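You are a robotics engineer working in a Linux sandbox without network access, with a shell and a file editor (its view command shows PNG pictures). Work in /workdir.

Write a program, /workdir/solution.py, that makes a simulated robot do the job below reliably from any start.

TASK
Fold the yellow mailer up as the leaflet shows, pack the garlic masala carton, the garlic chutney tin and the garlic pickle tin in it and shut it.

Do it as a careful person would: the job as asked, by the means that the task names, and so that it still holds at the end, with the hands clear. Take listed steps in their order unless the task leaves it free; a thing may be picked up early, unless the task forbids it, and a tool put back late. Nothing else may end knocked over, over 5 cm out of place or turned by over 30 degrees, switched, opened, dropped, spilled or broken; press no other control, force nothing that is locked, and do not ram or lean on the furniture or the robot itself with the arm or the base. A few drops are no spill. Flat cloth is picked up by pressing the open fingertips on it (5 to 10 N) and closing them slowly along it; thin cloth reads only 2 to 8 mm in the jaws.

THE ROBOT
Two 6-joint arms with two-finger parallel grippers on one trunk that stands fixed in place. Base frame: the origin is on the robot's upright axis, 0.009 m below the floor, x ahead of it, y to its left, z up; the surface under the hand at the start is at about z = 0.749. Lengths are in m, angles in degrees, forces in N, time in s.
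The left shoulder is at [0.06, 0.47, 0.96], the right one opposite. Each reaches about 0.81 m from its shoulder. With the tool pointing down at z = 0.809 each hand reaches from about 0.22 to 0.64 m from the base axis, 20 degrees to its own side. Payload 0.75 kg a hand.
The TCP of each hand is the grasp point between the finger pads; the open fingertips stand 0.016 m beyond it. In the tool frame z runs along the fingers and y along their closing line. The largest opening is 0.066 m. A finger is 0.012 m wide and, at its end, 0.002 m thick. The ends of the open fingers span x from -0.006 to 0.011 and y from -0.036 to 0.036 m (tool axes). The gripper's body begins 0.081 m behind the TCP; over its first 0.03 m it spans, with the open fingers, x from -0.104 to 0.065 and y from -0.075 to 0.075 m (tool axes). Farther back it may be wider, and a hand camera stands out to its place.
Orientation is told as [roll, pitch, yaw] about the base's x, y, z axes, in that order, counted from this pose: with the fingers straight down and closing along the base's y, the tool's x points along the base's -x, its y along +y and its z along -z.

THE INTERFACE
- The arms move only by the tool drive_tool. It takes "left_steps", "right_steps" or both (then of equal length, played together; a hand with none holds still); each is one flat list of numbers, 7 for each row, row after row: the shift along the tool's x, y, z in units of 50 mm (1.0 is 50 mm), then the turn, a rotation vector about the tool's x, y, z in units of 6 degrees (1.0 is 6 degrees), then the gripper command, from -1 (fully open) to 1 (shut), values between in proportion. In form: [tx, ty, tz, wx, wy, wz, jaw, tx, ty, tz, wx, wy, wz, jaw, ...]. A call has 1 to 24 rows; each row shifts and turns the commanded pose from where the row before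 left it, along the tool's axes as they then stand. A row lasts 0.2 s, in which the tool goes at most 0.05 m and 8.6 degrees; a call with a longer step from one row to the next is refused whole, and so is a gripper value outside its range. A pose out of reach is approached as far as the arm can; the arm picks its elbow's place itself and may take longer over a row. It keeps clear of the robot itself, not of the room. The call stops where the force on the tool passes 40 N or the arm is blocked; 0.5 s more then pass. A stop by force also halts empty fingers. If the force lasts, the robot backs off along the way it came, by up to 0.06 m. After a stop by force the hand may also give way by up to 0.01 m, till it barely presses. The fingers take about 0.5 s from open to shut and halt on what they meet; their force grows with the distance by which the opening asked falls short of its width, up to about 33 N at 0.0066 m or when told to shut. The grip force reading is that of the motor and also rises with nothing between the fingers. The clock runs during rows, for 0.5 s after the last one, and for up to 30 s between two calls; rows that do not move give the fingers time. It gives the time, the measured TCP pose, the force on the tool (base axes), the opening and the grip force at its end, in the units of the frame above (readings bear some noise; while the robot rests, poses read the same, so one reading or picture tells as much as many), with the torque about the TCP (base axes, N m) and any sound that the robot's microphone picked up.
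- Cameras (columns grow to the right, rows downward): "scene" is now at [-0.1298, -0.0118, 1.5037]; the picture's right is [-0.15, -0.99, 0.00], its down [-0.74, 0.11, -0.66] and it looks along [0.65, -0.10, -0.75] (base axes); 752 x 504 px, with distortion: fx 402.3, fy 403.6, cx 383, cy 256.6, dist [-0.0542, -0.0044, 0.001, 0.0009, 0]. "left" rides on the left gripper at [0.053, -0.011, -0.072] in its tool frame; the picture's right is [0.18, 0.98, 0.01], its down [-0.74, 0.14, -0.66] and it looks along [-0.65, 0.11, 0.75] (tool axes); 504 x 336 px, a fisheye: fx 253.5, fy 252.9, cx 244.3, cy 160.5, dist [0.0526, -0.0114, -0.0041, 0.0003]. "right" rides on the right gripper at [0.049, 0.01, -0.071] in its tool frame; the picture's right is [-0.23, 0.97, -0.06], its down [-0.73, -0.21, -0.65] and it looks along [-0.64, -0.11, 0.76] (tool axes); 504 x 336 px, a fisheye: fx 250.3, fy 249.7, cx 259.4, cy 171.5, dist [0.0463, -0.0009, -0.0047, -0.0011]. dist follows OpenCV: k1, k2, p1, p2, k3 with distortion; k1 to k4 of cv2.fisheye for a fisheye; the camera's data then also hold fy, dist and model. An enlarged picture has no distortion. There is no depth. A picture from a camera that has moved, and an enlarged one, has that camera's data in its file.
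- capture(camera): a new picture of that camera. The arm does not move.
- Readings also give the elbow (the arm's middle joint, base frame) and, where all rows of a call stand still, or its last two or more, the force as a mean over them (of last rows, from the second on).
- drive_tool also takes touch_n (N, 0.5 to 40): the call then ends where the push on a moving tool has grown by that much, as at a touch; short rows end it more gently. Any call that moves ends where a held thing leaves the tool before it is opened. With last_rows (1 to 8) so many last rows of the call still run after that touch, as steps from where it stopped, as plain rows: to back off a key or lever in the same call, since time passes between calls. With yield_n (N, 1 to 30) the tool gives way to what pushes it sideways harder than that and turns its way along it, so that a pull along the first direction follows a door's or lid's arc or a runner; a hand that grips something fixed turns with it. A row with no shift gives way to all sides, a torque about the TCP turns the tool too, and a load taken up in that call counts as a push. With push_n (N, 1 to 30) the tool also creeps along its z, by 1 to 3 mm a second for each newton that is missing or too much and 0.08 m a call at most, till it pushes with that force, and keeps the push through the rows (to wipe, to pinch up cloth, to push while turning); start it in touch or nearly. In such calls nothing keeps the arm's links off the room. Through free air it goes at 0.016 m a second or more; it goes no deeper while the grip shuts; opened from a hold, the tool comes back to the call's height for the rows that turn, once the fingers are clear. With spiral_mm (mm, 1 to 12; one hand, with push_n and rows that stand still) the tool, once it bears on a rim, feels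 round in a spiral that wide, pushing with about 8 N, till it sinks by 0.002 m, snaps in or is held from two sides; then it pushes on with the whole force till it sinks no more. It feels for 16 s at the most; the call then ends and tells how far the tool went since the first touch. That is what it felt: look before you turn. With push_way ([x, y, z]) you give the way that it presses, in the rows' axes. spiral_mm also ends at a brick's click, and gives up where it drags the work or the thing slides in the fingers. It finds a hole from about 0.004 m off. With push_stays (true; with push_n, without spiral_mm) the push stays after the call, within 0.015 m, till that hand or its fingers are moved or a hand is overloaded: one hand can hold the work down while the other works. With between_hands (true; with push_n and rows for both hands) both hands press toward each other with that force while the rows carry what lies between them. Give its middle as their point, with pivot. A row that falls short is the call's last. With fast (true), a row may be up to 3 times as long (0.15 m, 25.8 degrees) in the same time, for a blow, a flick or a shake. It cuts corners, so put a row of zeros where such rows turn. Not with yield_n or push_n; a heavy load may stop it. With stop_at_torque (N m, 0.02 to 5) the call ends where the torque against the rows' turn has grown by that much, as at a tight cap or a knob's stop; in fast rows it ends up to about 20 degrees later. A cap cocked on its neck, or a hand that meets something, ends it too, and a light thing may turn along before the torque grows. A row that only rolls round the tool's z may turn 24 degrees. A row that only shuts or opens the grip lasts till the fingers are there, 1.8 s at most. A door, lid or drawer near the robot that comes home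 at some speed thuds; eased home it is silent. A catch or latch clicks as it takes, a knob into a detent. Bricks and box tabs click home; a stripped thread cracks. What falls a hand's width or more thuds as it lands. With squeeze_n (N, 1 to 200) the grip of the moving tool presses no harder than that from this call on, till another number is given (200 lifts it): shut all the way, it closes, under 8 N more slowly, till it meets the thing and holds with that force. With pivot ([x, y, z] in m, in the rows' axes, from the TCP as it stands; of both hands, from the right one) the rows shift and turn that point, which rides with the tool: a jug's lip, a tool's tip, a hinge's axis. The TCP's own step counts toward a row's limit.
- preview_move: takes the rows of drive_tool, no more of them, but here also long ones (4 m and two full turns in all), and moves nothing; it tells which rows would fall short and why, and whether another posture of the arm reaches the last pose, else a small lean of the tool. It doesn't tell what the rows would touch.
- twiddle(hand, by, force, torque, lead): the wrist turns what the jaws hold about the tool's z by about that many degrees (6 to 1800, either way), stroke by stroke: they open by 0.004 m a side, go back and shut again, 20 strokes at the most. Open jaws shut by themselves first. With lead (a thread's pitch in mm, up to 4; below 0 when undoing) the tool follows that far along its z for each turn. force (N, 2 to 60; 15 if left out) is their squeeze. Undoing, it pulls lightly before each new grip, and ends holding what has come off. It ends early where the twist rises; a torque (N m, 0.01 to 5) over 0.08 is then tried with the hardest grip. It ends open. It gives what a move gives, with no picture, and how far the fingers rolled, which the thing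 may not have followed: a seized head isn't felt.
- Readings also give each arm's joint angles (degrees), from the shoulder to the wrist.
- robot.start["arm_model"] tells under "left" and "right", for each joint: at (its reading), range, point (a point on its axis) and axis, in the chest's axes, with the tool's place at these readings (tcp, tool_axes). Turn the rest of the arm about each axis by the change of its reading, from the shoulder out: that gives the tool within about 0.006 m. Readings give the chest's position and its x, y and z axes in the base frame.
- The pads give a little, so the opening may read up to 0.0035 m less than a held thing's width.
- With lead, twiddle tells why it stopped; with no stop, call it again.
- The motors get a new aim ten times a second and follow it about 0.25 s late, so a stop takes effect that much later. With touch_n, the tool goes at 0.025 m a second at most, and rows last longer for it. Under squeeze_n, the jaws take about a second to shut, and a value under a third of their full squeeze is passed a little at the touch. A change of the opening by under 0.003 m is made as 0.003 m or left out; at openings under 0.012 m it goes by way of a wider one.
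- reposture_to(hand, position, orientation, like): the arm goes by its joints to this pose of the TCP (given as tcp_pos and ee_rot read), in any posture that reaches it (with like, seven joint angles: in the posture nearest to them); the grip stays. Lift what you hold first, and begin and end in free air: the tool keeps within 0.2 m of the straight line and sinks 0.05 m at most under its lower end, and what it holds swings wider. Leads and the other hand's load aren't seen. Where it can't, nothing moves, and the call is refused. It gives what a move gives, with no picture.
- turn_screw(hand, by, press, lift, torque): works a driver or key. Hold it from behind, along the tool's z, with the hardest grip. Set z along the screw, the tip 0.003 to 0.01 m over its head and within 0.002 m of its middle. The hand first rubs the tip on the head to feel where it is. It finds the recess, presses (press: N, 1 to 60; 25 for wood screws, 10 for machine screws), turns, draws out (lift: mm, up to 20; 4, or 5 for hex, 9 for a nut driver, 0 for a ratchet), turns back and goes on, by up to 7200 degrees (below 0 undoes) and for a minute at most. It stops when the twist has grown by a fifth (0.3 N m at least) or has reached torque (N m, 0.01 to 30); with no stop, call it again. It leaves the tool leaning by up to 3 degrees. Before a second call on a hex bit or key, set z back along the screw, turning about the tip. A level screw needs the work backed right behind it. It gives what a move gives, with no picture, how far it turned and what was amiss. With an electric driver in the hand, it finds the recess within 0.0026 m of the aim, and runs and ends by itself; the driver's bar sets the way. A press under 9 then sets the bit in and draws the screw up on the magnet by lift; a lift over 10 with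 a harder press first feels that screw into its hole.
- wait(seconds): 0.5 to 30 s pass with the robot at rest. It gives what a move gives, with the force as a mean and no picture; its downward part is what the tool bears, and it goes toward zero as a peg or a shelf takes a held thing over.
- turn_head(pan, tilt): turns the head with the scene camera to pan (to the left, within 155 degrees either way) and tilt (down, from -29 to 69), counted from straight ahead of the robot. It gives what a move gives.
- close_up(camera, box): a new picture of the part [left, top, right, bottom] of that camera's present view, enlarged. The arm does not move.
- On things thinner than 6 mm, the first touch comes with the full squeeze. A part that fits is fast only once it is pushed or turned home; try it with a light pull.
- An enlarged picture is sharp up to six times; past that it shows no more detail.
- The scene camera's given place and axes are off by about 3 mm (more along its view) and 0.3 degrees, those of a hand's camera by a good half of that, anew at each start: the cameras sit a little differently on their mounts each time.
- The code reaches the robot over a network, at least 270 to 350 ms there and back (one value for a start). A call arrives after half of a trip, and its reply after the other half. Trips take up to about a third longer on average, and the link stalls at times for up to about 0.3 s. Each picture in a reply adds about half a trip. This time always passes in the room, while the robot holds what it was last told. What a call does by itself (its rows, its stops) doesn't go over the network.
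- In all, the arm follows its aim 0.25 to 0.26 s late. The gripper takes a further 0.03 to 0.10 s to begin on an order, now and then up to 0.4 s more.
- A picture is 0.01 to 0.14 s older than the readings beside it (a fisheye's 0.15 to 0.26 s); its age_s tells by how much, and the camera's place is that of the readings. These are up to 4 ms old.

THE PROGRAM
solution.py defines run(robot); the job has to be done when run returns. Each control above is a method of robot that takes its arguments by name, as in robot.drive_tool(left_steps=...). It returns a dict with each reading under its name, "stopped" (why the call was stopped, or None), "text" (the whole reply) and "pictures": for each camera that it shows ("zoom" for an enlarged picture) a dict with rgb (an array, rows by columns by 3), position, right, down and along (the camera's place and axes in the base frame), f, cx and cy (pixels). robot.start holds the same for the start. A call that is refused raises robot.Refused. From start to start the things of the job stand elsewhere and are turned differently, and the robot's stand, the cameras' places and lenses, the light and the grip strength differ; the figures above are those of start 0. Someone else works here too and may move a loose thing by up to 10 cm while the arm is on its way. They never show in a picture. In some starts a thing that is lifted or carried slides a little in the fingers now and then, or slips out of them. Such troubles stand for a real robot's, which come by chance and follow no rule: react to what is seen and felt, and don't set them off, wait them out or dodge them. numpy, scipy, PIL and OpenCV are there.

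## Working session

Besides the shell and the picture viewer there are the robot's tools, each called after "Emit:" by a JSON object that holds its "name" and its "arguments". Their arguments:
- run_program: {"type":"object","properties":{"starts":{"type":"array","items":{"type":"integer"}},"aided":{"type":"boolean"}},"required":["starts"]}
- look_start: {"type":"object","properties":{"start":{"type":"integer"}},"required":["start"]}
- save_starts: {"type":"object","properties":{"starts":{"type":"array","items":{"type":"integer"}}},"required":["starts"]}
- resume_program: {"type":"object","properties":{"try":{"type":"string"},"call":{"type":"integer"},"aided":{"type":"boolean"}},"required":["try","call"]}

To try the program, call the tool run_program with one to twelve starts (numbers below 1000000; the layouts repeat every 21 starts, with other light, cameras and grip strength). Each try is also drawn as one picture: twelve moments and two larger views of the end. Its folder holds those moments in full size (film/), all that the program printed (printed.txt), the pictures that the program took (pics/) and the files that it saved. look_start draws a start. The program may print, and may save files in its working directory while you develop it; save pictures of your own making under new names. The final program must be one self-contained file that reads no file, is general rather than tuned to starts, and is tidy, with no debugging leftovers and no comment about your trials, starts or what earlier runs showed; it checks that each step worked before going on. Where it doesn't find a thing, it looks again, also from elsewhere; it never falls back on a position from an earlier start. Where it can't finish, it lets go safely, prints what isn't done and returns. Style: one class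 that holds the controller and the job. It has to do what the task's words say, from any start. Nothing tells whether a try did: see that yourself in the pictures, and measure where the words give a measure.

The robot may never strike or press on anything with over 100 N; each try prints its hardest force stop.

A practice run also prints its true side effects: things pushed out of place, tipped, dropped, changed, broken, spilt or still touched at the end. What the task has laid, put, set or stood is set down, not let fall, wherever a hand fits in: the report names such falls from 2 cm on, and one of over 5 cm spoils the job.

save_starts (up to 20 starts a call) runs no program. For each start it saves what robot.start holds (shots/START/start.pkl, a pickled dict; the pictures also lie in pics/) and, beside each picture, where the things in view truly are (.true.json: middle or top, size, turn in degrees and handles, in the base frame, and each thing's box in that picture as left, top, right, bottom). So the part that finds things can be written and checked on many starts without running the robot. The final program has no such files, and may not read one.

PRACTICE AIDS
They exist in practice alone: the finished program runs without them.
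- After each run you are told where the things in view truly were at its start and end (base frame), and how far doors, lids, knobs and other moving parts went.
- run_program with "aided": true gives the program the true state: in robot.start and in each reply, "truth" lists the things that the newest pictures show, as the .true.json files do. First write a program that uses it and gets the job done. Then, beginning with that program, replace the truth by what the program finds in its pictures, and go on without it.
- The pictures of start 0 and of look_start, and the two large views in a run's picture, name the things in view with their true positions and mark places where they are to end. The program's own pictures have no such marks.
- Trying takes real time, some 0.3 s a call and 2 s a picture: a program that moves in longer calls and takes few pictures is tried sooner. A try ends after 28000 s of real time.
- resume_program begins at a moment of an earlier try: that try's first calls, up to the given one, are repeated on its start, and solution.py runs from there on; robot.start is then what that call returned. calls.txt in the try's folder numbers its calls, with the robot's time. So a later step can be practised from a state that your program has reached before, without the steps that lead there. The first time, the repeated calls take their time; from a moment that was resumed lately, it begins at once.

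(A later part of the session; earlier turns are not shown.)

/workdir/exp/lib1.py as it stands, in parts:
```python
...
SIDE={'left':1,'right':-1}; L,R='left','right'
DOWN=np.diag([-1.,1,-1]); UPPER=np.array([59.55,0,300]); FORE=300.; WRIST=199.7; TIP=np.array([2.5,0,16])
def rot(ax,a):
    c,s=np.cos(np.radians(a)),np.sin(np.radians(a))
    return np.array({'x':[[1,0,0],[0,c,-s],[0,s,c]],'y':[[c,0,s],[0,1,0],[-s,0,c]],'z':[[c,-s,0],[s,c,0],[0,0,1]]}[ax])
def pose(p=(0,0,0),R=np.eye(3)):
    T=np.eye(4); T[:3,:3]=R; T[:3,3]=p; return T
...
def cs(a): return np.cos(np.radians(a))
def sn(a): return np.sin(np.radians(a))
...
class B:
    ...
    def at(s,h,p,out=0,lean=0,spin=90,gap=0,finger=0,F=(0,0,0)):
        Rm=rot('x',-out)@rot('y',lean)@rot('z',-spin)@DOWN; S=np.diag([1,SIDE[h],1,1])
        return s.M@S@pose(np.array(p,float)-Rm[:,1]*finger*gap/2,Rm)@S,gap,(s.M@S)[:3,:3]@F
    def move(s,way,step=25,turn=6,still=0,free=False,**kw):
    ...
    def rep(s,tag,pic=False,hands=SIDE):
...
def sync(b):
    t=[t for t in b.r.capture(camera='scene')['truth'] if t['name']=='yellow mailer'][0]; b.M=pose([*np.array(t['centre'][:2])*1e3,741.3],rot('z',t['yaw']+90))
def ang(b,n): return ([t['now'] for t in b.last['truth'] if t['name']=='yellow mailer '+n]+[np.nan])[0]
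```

Emit:
{"name": "run_program", "arguments": {"starts": [3], "aided": true}}

```text
start 3: the program ran to its end; ended at 61 s after 24 calls; force stops 0; side effects: parcel is still touched; picture: runs/013_start3/film.png
truly, at the start (base frame, m): yellow mailer middle [0.341, 0.027, 0.741], turned -94.0 degrees; garlic masala carton middle [0.335, 0.349, 0.75], turned -116.0 degrees; yellow mailer inside top [0.345, 0.027, 0.743], turned -94.0 degrees; garlic chutney tin middle [0.393, -0.288, 0.749], turned -113.0 degrees; garlic pickle tin middle [0.505, -0.345, 0.751], turned 167.0 degrees; yellow mailer left outer wall middle [0.35, 0.157, 0.741], turned to 0.0 degrees (shut 90.0, open 0.0); yellow mailer left wall top middle [0.353, 0.192, 0.741], turned to 0.0 degrees (shut 90.0, open 0.0); yellow mailer left front ear middle [0.258, 0.156, 0.741], turned to -0.0 degrees (shut 90.0, open 0.0); yellow mailer right inner wall middle [0.328, -0.171, 0.741], turned to 0.0 degrees (shut 90.0, open 0.0); yellow mailer right wall top middle [0.33, -0.137, 0.741], turned to 0.0 degrees (shut 90.0, open 0.0); yellow mailer front wall middle [0.249, 0.034, 0.741], turned to 0.0 degrees (shut 90.0, open 0.0); yellow mailer left back ear middle [0.441, 0.143, 0.741], turned to 0.0 degrees (shut 90.0, open 0.0); yellow mailer right outer wall middle [0.332, -0.102, 0.741], turned to 0.0 degrees (shut 90.0, open 0.0); yellow mailer left inner wall middle [0.355, 0.226, 0.741], turned to 0.0 degrees (shut 90.0, open 0.0); yellow mailer back wall middle [0.434, 0.021, 0.741], turned to -0.0 degrees (shut 90.0, open 0.0); yellow mailer right front ear middle [0.241, -0.089, 0.741], turned to -0.0 degrees (shut 90.0, open 0.0)
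truly, at the end (base frame, m): yellow mailer middle [0.402, 0.023, 0.741], turned -97.0 degrees; garlic masala carton middle [0.335, 0.349, 0.75], turned -116.0 degrees; yellow mailer inside top [0.406, 0.022, 0.743], turned -97.0 degrees; garlic chutney tin middle [0.393, -0.288, 0.749], turned -113.0 degrees; garlic pickle tin middle [0.505, -0.345, 0.751], turned 167.0 degrees; yellow mailer front wall middle [0.31, 0.034, 0.742], turned to 1.0 degrees (shut 90.0, open 0.0); yellow mailer back wall middle [0.495, 0.011, 0.741], turned to 0.0 degrees (shut 90.0, open 0.0); yellow mailer right front ear middle [0.296, -0.088, 0.742], turned to 0.0 degrees (shut 90.0, open 0.0); yellow mailer left outer wall middle [0.418, 0.152, 0.741], turned to 0.0 degrees (shut 90.0, open 0.0); yellow mailer left back ear middle [0.508, 0.133, 0.741], turned to 0.1 degrees (shut 90.0, open 0.0); yellow mailer right outer wall middle [0.386, -0.106, 0.741], turned to 0.0 degrees (shut 90.0, open 0.0); yellow mailer left front ear middle [0.326, 0.155, 0.742], turned to 0.0 degrees (shut 90.0, open 0.0); yellow mailer right back ear middle [0.478, -0.11, 0.741], turned to 0.1 degrees (shut 90.0, open 0.0); yellow mailer left wall top middle [0.422, 0.186, 0.741], turned to 0.0 degrees (shut 90.0, open 0.0); yellow mailer lid middle [0.585, 0.0, 0.741], turned to 0.0 degrees (shut 90.0, open 0.0); yellow mailer right wall top middle [0.382, -0.141, 0.741], turned to 0.0 degrees (shut 90.0, open 0.0)
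truly, parts that move: yellow mailer left outer wall turns from 90 (shut) to 0 (open) degrees: 0 at the start, 0 to 0 on the way, 0 at the end; yellow mailer left wall top turns from 90 (shut) to 0 (open) degrees: 0 at the start, 0 to 0 on the way, 0 at the end; yellow mailer left front ear turns from 90 (shut) to 0 (open) degrees: -0 at the start, -0 to -0 on the way, 0 at the end; yellow mailer right inner wall turns from 90 (shut) to 0 (open) degrees: 0 at the start, 0 to 0 on the way, 0 at the end; yellow mailer right wall top turns from 90 (shut) to 0 (open) degrees: 0 at the start, 0 to 0 on the way, 0 at the end; yellow mailer front wall turns from 90 (shut) to 0 (open) degrees: 0 at the start, 0 to 1.3 on the way, 1 at the end; yellow mailer left back ear turns from 90 (shut) to 0 (open) degrees: 0 at the start, 0 to 0.1 on the way, 0.1 at the end; yellow mailer right outer wall turns from 90 (shut) to 0 (open) degrees: 0 at the start, 0 to 0 on the way, 0 at the end
pre t16.8 l[19. 4.8 14.2]e[-1. -0.2 -0.8] r[-117.1 -24. 18.7]e[-1.1 1. -2.4] M[ 0. -0. -0.] y-7 t0
try 0.0 t23.0 r[-107.9 -20.3 4.2]e[-17. 4.7 5. ] M[ 0. -0. -0.] y-7 t0
z1 0.5 t26.3 r[-115.2 -26. 5.4]e[ 2.8 -1. -1.8] M[ 0. -0. -0.] y-7 t0
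try 0.5 t29.0 r[-108. -19.6 3.9]e[-17. 5.4 4.7] M[ 0. -0. -0.] y-7 t0
z2 1.3 t32.2 r[-115.7 -25.1 6.5]e[ 2.2 -0.1 -1.7] M[ 0. -0. -0.] y-7 t0 fw1
try 1.3 t34.9 r[-109.2 -20.2 3.8]e[-18.2 4.8 4.7] M[ 0. -0. -0.] y-7 t0 fw1
z3 1.2 t38.4 r[-115.6 -25.8 8.5]e[ 2.4 -0.8 -0.7] M[-0. 1. -0.] y-7 t0 fw1
try 1.2 t41.1 r[-107.8 -20.3 3.8]e[-16.8 4.7 4.6] M[-0. 1. -0.] y-7 t0 fw1
z0 1.3 t44.4 r[-116. -26.6 5.7]e[ 2. -1.6 -0.5] M[-0. 1. -0.] y-7 t0 fw1
try 1.3 t47.0 r[-108.5 -19.8 4.1]e[-17.5 5.2 4.9] M[-0. 1. -0.] y-7 t0 fw1
z4 1.0 t50.5 r[-116.3 -25.8 9.8]e[ 1.7 -0.8 -0.3] M[-0. 1. -0.] y-7 t0 fw1
try 1.0 t53.2 r[-110.7 -20. 4.1]e[-19.7 5. 5. ] M[-0. 1. -0.] y-7 t0 fw1
z5 1.0 t56.6 r[-116.5 -25.2 10.3]e[ 1.4 -0.2 -0.8] M[-0. 1. -0.] y-7 t0 fw1
under t59.8 l[21.5 3.6 6.6]e[ 1.5 -1.4 2.6] r[-89.5 -26.6 17.3]e[-0.5 -1.6 -0.8] M[-0. 1. -0.] y-7 t0 fw1
```

```bash
cd /workdir
cat > exp/e3.py <<'E'
def run(robot):
    b=B(robot)
    both=lambda x,y,z,F=(0,0,0):{h:b.at(h,[x,y,z],out=25,F=F) for h in SIDE}
    b.move(both(20,120,100),free=True); b.move(both(20,70,15),free=True)
    b.move(both(20,70,3),step=4); b.move(both(20,70,3,(0,0,-3)))
    b.move(both(100,70,3,(0,0,-3)),step=6);  b.move(both(100,70,20),step=6)
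    sync(b)
    hold=lambda z,F=(0,0,0):b.at(L,[15,5,z],out=45,lean=0,F=F)
    def two(y,z,tilt,roll,yaw,F=(0,0,0),g=40):
        Rm=rot('z',yaw)@rot('y',roll)@rot('x',-tilt)@rot('z',-90)@DOWN; S=np.diag([1,-1,1,1])
        return b.M@S@pose(np.array([-10,y,z])+Rm[:,1]*g/2+Rm[:,0]*5.5,Rm)@S,g,(b.M@S)[:3,:3]@F
    b.move({L:hold(15),R:two(240,15,5,0,0)},free=True); b.rep('pre',R)
    b.move({L:[hold(4),hold(4,(0,0,-12))]},step=3)
    for t0 in(3,8):
        b.move({R:[two(245,15,t0,0,8),two(236,-2,t0,0,8),two(228,-2,t0,0,8),two(228,-2,t0,0,8,(0,-3,0))]},step=4); b.rep(f'push',0,[R])
        b.move({R:[two(228,10,t0+5,15,8,(0,-3,0))]},step=4); b.rep(f'lift',0,[R])
        b.move({R:[two(228,12,45,15,-5,(0,-3,0)),two(228,12,45,15,-15,(0,-1,0))]},step=4,turn=7); b.rep(f'swap',0,[R])
        b.move({R:[two(218,25,45,15,-15),two(205,25,45,0,0)]},step=4,turn=7); b.rep(f'up',1,[R])
        b.move({R:[two(250,25,45,0,0)]},step=8); b.rep(f'off',0,[R])
    f=lambda x,z,F=(0,0,0),t=10:b.at(R,[x,25,z],out=0,lean=-t,gap=40,finger=-1,F=F)
    b.move({R:[b.at(R,[-130,200,40],gap=40),f(-135,15)]},free=True); b.rep('pre',1)
    N=4
    edge=lambda a:f(-61.5-64.5*cs(a),64.5*sn(a)-2,(N*cs(a)+min(a/30,1)*sn(a),0,-N*sn(a)+min(a/30,1)*cs(a)))
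    for top in(20,30,40):
        b.move({R:[f(-135,15),f(-135,-2),f(-127,-2)]},step=4)
        b.move({L:hold(4,(-2,0,-12)),R:edge(0)})
        b.move({R:[edge(a) for a in range(5,top+1,5)]},step=8); b.rep(f' a{top} {ang(b,"front wall")}',0,[R])
        b.move({L:hold(4,(0,0,-12)),R:f(-140,64*sn(top))},step=4); b.rep(f' off {ang(b,"front wall")}',0,[R])
        if ang(b,'front wall')>3: break
    b.move({R:[f(-135,-2,t=18),f(-118,-2,t=18),f(-115,10,t=18),f(-108,12,t=18)]},step=3); b.rep('under',R)
    arc=lambda a,r=48:f(-61.5-r*cs(a)-2*sn(a),r*sn(a)-2*cs(a),t=18)
    a0=15
    if ang(b,'front wall')<5: return
    b.move({L:[hold(20),b.at(L,[10,75,20],out=40),b.at(L,[10,75,4],out=40,F=(0,0,-12))]},step=10)
    for a in(45,90,120,150):
        b.move({R:[arc(t) for t in np.linspace(a0,a,8)]},step=8); b.rep(f'push{a}',1,[R])
        a0=max(8,a-100)
        b.move({R:[arc(t) for t in np.linspace(a,a0,8)]},step=8); b.rep(f'back{a0}',1,[R])
    b.last=robot.wait(seconds=15); b.rep('wait',1)
E
cat exp/lib1.py exp/e3.py > solution.py
```

```text
(no output)
```

Emit:
{"name": "run_program", "arguments": {"starts": [3], "aided": true}}

```text
start 3: the program ran to its end; ended at 80 s after 38 calls; force stops 0; side effects: parcel is still touched; picture: runs/014_start3/film.png
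truly, at the start (base frame, m): yellow mailer middle [0.341, 0.027, 0.741], turned -94.0 degrees; garlic masala carton middle [0.335, 0.349, 0.75], turned -116.0 degrees; yellow mailer inside top [0.345, 0.027, 0.743], turned -94.0 degrees; garlic chutney tin middle [0.393, -0.288, 0.749], turned -113.0 degrees; garlic pickle tin middle [0.505, -0.345, 0.751], turned 167.0 degrees; yellow mailer left outer wall middle [0.35, 0.157, 0.741], turned to 0.0 degrees (shut 90.0, open 0.0); yellow mailer left wall top middle [0.353, 0.192, 0.741], turned to 0.0 degrees (shut 90.0, open 0.0); yellow mailer left front ear middle [0.258, 0.156, 0.741], turned to -0.0 degrees (shut 90.0, open 0.0); yellow mailer right inner wall middle [0.328, -0.171, 0.741], turned to 0.0 degrees (shut 90.0, open 0.0); yellow mailer right wall top middle [0.33, -0.137, 0.741], turned to 0.0 degrees (shut 90.0, open 0.0); yellow mailer front wall middle [0.249, 0.034, 0.741], turned to 0.0 degrees (shut 90.0, open 0.0); yellow mailer left back ear middle [0.441, 0.143, 0.741], turned to 0.0 degrees (shut 90.0, open 0.0); yellow mailer right outer wall middle [0.332, -0.102, 0.741], turned to 0.0 degrees (shut 90.0, open 0.0); yellow mailer left inner wall middle [0.355, 0.226, 0.741], turned to 0.0 degrees (shut 90.0, open 0.0); yellow mailer back wall middle [0.434, 0.021, 0.741], turned to -0.0 degrees (shut 90.0, open 0.0); yellow mailer right front ear middle [0.241, -0.089, 0.741], turned to -0.0 degrees (shut 90.0, open 0.0)
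truly, at the end (base frame, m): yellow mailer middle [0.401, 0.027, 0.741], turned -96.0 degrees; garlic masala carton middle [0.335, 0.349, 0.75], turned -116.0 degrees; yellow mailer inside top [0.405, 0.027, 0.743], turned -96.0 degrees; garlic chutney tin middle [0.393, -0.288, 0.749], turned -113.0 degrees; garlic pickle tin middle [0.505, -0.345, 0.751], turned 167.0 degrees; yellow mailer front wall middle [0.309, 0.036, 0.741], turned to 0.0 degrees (shut 90.0, open 0.0); yellow mailer back wall middle [0.494, 0.018, 0.741], turned to -0.0 degrees (shut 90.0, open 0.0); yellow mailer right front ear middle [0.298, -0.086, 0.741], turned to 0.0 degrees (shut 90.0, open 0.0); yellow mailer left outer wall middle [0.413, 0.157, 0.741], turned to 0.2 degrees (shut 90.0, open 0.0); yellow mailer left back ear middle [0.504, 0.14, 0.741], turned to 0.1 degrees (shut 90.0, open 0.0); yellow mailer right outer wall middle [0.388, -0.102, 0.741], turned to 0.0 degrees (shut 90.0, open 0.0); yellow mailer left front ear middle [0.321, 0.158, 0.741], turned to 0.0 degrees (shut 90.0, open 0.0); yellow mailer left wall top middle [0.417, 0.191, 0.742], turned to 0.0 degrees (shut 90.0, open 0.0); yellow mailer right back ear middle [0.48, -0.103, 0.741], turned to 0.1 degrees (shut 90.0, open 0.0); yellow mailer lid middle [0.584, 0.01, 0.741], turned to 0.0 degrees (shut 90.0, open 0.0); yellow mailer right wall top middle [0.385, -0.137, 0.741], turned to -0.0 degrees (shut 90.0, open 0.0)
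truly, parts that move: yellow mailer left outer wall turns from 90 (shut) to 0 (open) degrees: 0 at the start, 0 to 0.2 on the way, 0.2 at the end; yellow mailer left wall top turns from 90 (shut) to 0 (open) degrees: 0 at the start, 0 to 0 on the way, 0 at the end; yellow mailer left front ear turns from 90 (shut) to 0 (open) degrees: -0 at the start, -0 to -0 on the way, 0 at the end; yellow mailer right inner wall turns from 90 (shut) to 0 (open) degrees: 0 at the start, 0 to 11.7 on the way, 0 at the end; yellow mailer right wall top turns from 90 (shut) to 0 (open) degrees: 0 at the start, 0 to 11.9 on the way, -0 at the end; yellow mailer front wall turns from 90 (shut) to 0 (open) degrees: 0 at the start, 0 to 0.1 on the way, 0 at the end; yellow mailer left back ear turns from 90 (shut) to 0 (open) degrees: 0 at the start, 0 to 0.1 on the way, 0.1 at the end; yellow mailer right outer wall turns from 90 (shut) to 0 (open) degrees: 0 at the start, 0 to 1.8 on the way, 0 at the end
pre t16.8 l[14.2 5.3 14.4]e[-0.8 0.3 -0.6] r[ 11. -242.5 13. ]e[ 1. 3. -1.6] M[ 0. 0. -0.] y-7 t0
push t23.0 r[ 5.4 -233.5 -2.2]e[-3.6 2.7 0.1] M[ 1. 0. -0.] y-7 t0
lift t24.5 r[ 5.3 -230.7 5.2]e[-2.9 5.4 1.1] M[ 1. 0. -0.] y-7 t0 riw1 row1 rwt1
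swap t26.9 r[ 11. -233.8 6.6]e[ 2.3 -6.8 3.5] M[ 1. 2. -0.] y-7 t0 riw3 row2 rwt3
up t29.6 r[ 16.9 -219. 19. ]e[ 6.9 -10.1 -2.1] M[ 1. 4. -0.] y-6 t0 riw12 row1 rwt12
off t32.3 r[ 8.2 -253. 21.7]e[-1.8 0.8 0.6] M[ 1. 4. -0.] y-6 t0
push t36.4 r[ 6.8 -230.7 -0.9]e[-2.2 5.5 1.9] M[ 1. 4. -0.] y-6 t0
lift t37.9 r[ 3.4 -223.5 6.5]e[-4.6 12.5 2.9] M[ 1. 4. -0.] y-6 t0
swap t40.1 r[ 5. -225.6 7.1]e[-3.7 1.4 4. ] M[ 1. 4. -0.] y-6 t0
up t42.9 r[ 8.6 -208.5 20.5]e[-1.4 0.3 -0.6] M[ 1. 4. -0.] y-6 t0
off t45.5 r[ 8.5 -253.2 21.6]e[-1.5 0.7 0.5] M[ 1. 4. -0.] y-6 t0
pre t49.6 l[16.7 7.2 6.2]e[1.7 2.2 2.2] r[-112.9 -29.5 16.6]e[ 2.4 -4.5 -1.9] M[ 1. 4. -0.] y-6 t0
a20 -0.0 t55.6 r[-61.6 -36.7 24.9]e[ 40.8 -11.7 1.4] M[ 1. 4. -0.] y-6 t0
off 0.0 t57.5 r[-117.8 -23.1 25.2]e[ 2.5 1.9 -0.1] M[ 1. 4. -0.] y-6 t0
a30 0.0 t63.8 r[-61.7 -34. 34. ]e[36. -9. 0.3] M[ 1. 4. -0.] y-6 t0
off 0.0 t65.9 r[-118.7 -22.1 34.6]e[ 1.6 2.9 -0.9] M[ 1. 4. -0.] y-6 t0
a40 0.0 t73.0 r[-58.1 -35.4 41.8]e[ 33.1 -10.4 -1.1] M[ 3. 3. -0.] y-6 t0
off 0.0 t75.5 r[-118.1 -23.8 44.1]e[ 2.2 1.2 -0.5] M[ 3. 3. -0.] y-6 t0
  ! ["right hand out of reach, approached as far as the arm can: row 13 (row 13: the arm would meet the robot's body; short by 0.003 m and 1.0 degrees)"]
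under t78.9 l[17.1 7.1 6.2]e[2.1 2.1 2.2] r[-114.4 -23.3 11.2]e[0. 0. 0.] M[ 3. 3. -0.] y-6 t0
```

```bash
cd /workdir
cat > exp/e3.py <<'E'
def run(robot):
    b=B(robot)
    both=lambda x,y,z,F=(0,0,0):{h:b.at(h,[x,y,z],out=25,F=F) for h in SIDE}
    b.move(both(20,120,100),free=True); b.move(both(20,70,15),free=True)
    b.move(both(20,70,3),step=4); b.move(both(20,70,3,(0,0,-3)))
    b.move(both(100,70,3,(0,0,-3)),step=6);  b.move(both(100,70,20),step=6)
    sync(b)
    hold=lambda z,F=(0,0,0):b.at(L,[0,60,z],out=35,lean=0,gap=50,F=F)
    def two(x,y,z,tilt,roll=0,yaw=0,F=(0,0,0),g=40):
        Rm=rot('z',yaw)@rot('y',roll)@rot('x',-tilt)@rot('z',-90)@DOWN; S=np.diag([1,-1,1,1])
        return b.M@S@pose(np.array([x,y,z])+Rm[:,1]*g/2+Rm[:,0]*5.5,Rm)@S,g,(b.M@S)[:3,:3]@F
    b.move({L:hold(15),R:two(-10,240,15,5)},free=True); b.rep('pre',R)
    b.move({L:[hold(4),hold(4,(0,0,-14))]},step=3)
    def under(x,y,N=2,g=40):
        F=(0,-N,0)
        b.move({R:[two(x,y+17,15,3,0,8,g=g),two(x,y+8,-4,3,0,8,g=g),two(x,y,-3,3,0,8,g=g),two(x,y,-2,3,0,8,F,g=g)]},step=4); b.rep(f'push',0,[R])
        b.move({R:[two(x,y,10,8,15,8,F,g=g),two(x,y,12,45,15,-5,F,g=g),two(x,y,12,45,15,-15,(0,-1,0),g=g),two(x,y-10,25,45,15,-15,g=g),two(x,y-23,25,45,g=g)]},step=4,turn=7); b.rep(f'up',1,[R])
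    under(-10,228)
    arc=lambda a,r=50:two(-20,98+r*cs(a)+2*sn(a),r*sn(a)-2*cs(a),50 if a<100 else 50-(a-100)*.7)
    a0=15
    for a in(45,90,110,130,150):
        b.move({R:[arc(t) for t in np.linspace(a0,a,8)]},step=8); b.rep(f'push{a}',1,[R])
        a0=max(12,a-110)
        b.move({R:[arc(t) for t in np.linspace(a,a0,8)]},step=8); b.rep(f'back{a0}',1,[R])
    b.move({R:two(-20,240,12,50)},step=8); b.rep('away',1)
    b.last=robot.wait(seconds=20); b.rep('wait')
    b.move({R:two(-100,200,15,5)},free=True)
    under(-100,151,1.5,30)
    b.move({R:[two(-112,110,15,50,g=0),two(-112,80,15,50,g=0)]},step=6); b.rep('in',1)
    arc=lambda a,r=50:two(-61.5-r*cs(a)-4*sn(a),82,r*sn(a),50,roll=-min(a/2,30),g=0)
    a0=15
    for a in(90,120,150):
        b.move({R:[arc(t) for t in np.linspace(a0,a,8)]},step=8); b.rep(f'push{a}',1,[R])
        a0=max(15,a-110)
        b.move({R:[arc(t) for t in np.linspace(a,a0,8)]},step=8); b.rep(f'back{a0}',1,[R])
E
cat exp/lib1.py exp/e3.py > solution.py
```

```text
(no output)
```

Emit:
{"name": "run_program", "arguments": {"starts": [3], "aided": true}}

```text
start 3: the program ran to its end; ended at 126 s after 54 calls; force stops 0; side effects: parcel is still touched; picture: runs/015_start3/film.png
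truly, at the start (base frame, m): yellow mailer middle [0.341, 0.027, 0.741], turned -94.0 degrees; garlic masala carton middle [0.335, 0.349, 0.75], turned -116.0 degrees; yellow mailer inside top [0.345, 0.027, 0.743], turned -94.0 degrees; garlic chutney tin middle [0.393, -0.288, 0.749], turned -113.0 degrees; garlic pickle tin middle [0.505, -0.345, 0.751], turned 167.0 degrees; yellow mailer left outer wall middle [0.35, 0.157, 0.741], turned to 0.0 degrees (shut 90.0, open 0.0); yellow mailer left wall top middle [0.353, 0.192, 0.741], turned to 0.0 degrees (shut 90.0, open 0.0); yellow mailer left front ear middle [0.258, 0.156, 0.741], turned to -0.0 degrees (shut 90.0, open 0.0); yellow mailer right inner wall middle [0.328, -0.171, 0.741], turned to 0.0 degrees (shut 90.0, open 0.0); yellow mailer right wall top middle [0.33, -0.137, 0.741], turned to 0.0 degrees (shut 90.0, open 0.0); yellow mailer front wall middle [0.249, 0.034, 0.741], turned to 0.0 degrees (shut 90.0, open 0.0); yellow mailer left back ear middle [0.441, 0.143, 0.741], turned to 0.0 degrees (shut 90.0, open 0.0); yellow mailer right outer wall middle [0.332, -0.102, 0.741], turned to 0.0 degrees (shut 90.0, open 0.0); yellow mailer left inner wall middle [0.355, 0.226, 0.741], turned to 0.0 degrees (shut 90.0, open 0.0); yellow mailer back wall middle [0.434, 0.021, 0.741], turned to -0.0 degrees (shut 90.0, open 0.0); yellow mailer right front ear middle [0.241, -0.089, 0.741], turned to -0.0 degrees (shut 90.0, open 0.0)
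truly, at the end (base frame, m): yellow mailer middle [0.405, 0.026, 0.741], turned -96.0 degrees; garlic masala carton middle [0.335, 0.349, 0.75], turned -116.0 degrees; yellow mailer inside top [0.409, 0.025, 0.743], turned -96.0 degrees; garlic chutney tin middle [0.393, -0.288, 0.749], turned -113.0 degrees; garlic pickle tin middle [0.505, -0.345, 0.751], turned 167.0 degrees; yellow mailer right front ear middle [0.3, -0.086, 0.741], turned to -0.0 degrees (shut 90.0, open 0.0); yellow mailer left outer wall middle [0.419, 0.155, 0.741], turned to 0.0 degrees (shut 90.0, open 0.0); yellow mailer left wall top middle [0.423, 0.19, 0.741], turned to 0.0 degrees (shut 90.0, open 0.0); yellow mailer front wall middle [0.313, 0.036, 0.741], turned to 0.0 degrees (shut 90.0, open 0.0); yellow mailer left front ear middle [0.327, 0.157, 0.741], turned to 0.0 degrees (shut 90.0, open 0.0); yellow mailer right outer wall middle [0.39, -0.104, 0.741], turned to -0.0 degrees (shut 90.0, open 0.0); yellow mailer left back ear middle [0.51, 0.137, 0.741], turned to 0.1 degrees (shut 90.0, open 0.0); yellow mailer back wall middle [0.497, 0.015, 0.741], turned to -0.0 degrees (shut 90.0, open 0.0); yellow mailer right wall top middle [0.387, -0.138, 0.741], turned to 0.0 degrees (shut 90.0, open 0.0); yellow mailer left inner wall middle [0.427, 0.224, 0.741], turned to 0.0 degrees (shut 90.0, open 0.0); yellow mailer right inner wall middle [0.383, -0.172, 0.741], turned to 0.0 degrees (shut 90.0, open 0.0)
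truly, parts that move: yellow mailer left outer wall turns from 90 (shut) to 0 (open) degrees: 0 at the start, 0 to 0 on the way, 0 at the end; yellow mailer left wall top turns from 90 (shut) to 0 (open) degrees: 0 at the start, 0 to 0 on the way, 0 at the end; yellow mailer left front ear turns from 90 (shut) to 0 (open) degrees: -0 at the start, -0 to -0 on the way, 0 at the end; yellow mailer right inner wall turns from 90 (shut) to 0 (open) degrees: 0 at the start, 0 to 0 on the way, 0 at the end; yellow mailer right wall top turns from 90 (shut) to 0 (open) degrees: 0 at the start, 0 to 0 on the way, 0 at the end; yellow mailer front wall turns from 90 (shut) to 0 (open) degrees: 0 at the start, 0 to 0 on the way, 0 at the end; yellow mailer left back ear turns from 90 (shut) to 0 (open) degrees: 0 at the start, 0 to 0.1 on the way, 0.1 at the end; yellow mailer right outer wall turns from 90 (shut) to 0 (open) degrees: 0 at the start, 0 to 0.1 on the way, -0 at the end
 M[ 2. 2. -0.] y-6 t0
push45 t32.7 r[ -0.6 -138.4 28.6]e[-0.6 -0.1 -1.2] M[ 2. 2. -0.] y-6 t0
back12 t35.6 r[ -2.3 -151.3 5.3]e[-2.3 -0.5 1.1] M[ 2. 2. -0.] y-6 t0
push90 t40.1 r[ -0.2 -105.5 46.3]e[-0.2 -2. 0.5] M[ 2. 2. -0.] y-6 t0
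back12 t44.5 r[ -1.4 -151.3 5.5]e[-1.4 -0.5 1.3] M[ 2. 2. -0.] y-6 t0
push110 t49.0 r[ 0.3 -88.6 44.8]e[ 0.3 -1.8 0.8] M[ 2. 2. -0.] y-6 t0
back12 t53.4 r[ -0.7 -151. 5.5]e[-0.7 -0.2 1.2] M[ 2. 2. -0.] y-6 t0
push130 t57.9 r[ 0.4 -73.2 37. ]e[ 0.4 -1. 0. ] M[ 2. 2. -0.] y-6 t0
back20 t62.3 r[ -0.5 -149.1 12.2]e[-0.5 0.1 1.2] M[ 2. 2. -0.] y-6 t0
push150 t68.0 r[ 1.4 -64.5 24.6]e[ 1.4 -3.5 -0.7] M[ 2. 2. -0.] y-6 t0
back40 t72.4 r[ -0.5 -141. 26.7]e[-0.5 0.2 0.3] M[ 2. 2. -0.] y-6 t0
away t76.7 l[ 0.3 60.5 6. ]e[0.3 0.5 2. ] r[ -1.7 -242.5 8.8]e[-1.7 1. 1. ] M[ 2. 2. -0.] y-6 t0
wait t98.2 l[ 0.3 60.5 6. ]e[0.3 0.5 2. ] r[ -1.9 -242.5 8.7]e[-1.9 1. 0.9] M[ 2. 2. -0.] y-6 t0
push t105.1 r[ -87.6 -156.1 -0.8]e[-1.7 2.4 1.5] M[ 2. 2. -0.] y-6 t0
up t110.0 r[ -85.6 -130.9 21.9]e[-0.6 1. 0.8] M[ 2. 2. -0.] y-6 t0
in t113.8 l[ 0.4 60.5 6. ]e[0.4 0.5 2. ] r[-111.4 -82.9 11.5]e[0.6 0.6 0.7] M[ 2. 2. -0.] y-6 t0
  ! ['right hand out of reach, approached as far as the arm can: row 3 (row 3: joint 6 at its end (1 is at the shoulder); short by 0.006 m and 3.0 degrees)']
push90 t115.8 r[-109.5 -84.4 9.3]e[0. 0. 0.] M[ 2. 2. -0.] y-6 t0
  ! ['right hand out of reach, approached as far as the arm can: row 1 (row 1: joint 6 at its end (1 is at the shoulder); short by 0.006 m and 2.0 degrees)']
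back15 t117.5 r[-109.7 -83.7 12. ]e[0. 0. 0.] M[ 2. 2. -0.] y-6 t0
  ! ['right hand out of reach, approached as far as the arm can: row 2 (row 2: joint 6 at its end (1 is at the shoulder); short by 0.014 m and 5.0 degrees)']
push120 t119.5 r[-110.3 -86.2 10.7]e[0. 0. 0.] M[ 2. 2. -0.] y-6 t0
  ! ['right hand out of reach, approached as far as the arm can: row 1 (row 1: joint 6 at its end (1 is at the shoulder); short by 0.007 m and 2.0 degrees)']
back15 t121.1 r[-107.8 -88.6 10.5]e[0. 0. 0.] M[ 2. 2. -0.] y-6 t0
  ! ['right hand out of reach, approached as far as the arm can: row 2 (row 2: joint 6 at its end (1 is at the shoulder); short by 0.012 m and 4.0 degrees)']
push150 t122.9 r[-109.1 -84.8 13.5]e[0. 0. 0.] M[ 2. 2. -0.] y-6 t0
  ! ['right hand out of reach, approached as far as the arm can: row 2 (row 2: joint 6 at its end (1 is at the shoulder); short by 0.006 m and 3.0 degrees)']
back40 t124.9 r[-99.3 -81.5 16.5]e[0. 0. 0.] M[ 2. 2. -0.] y-6 t0
```

```bash
cd /workdir && ls
```

```text
003_start0_fit.pkl
004_start3_fit.pkl
exp
pics
runs
shots
solution.py
src
start0
tools
v
```

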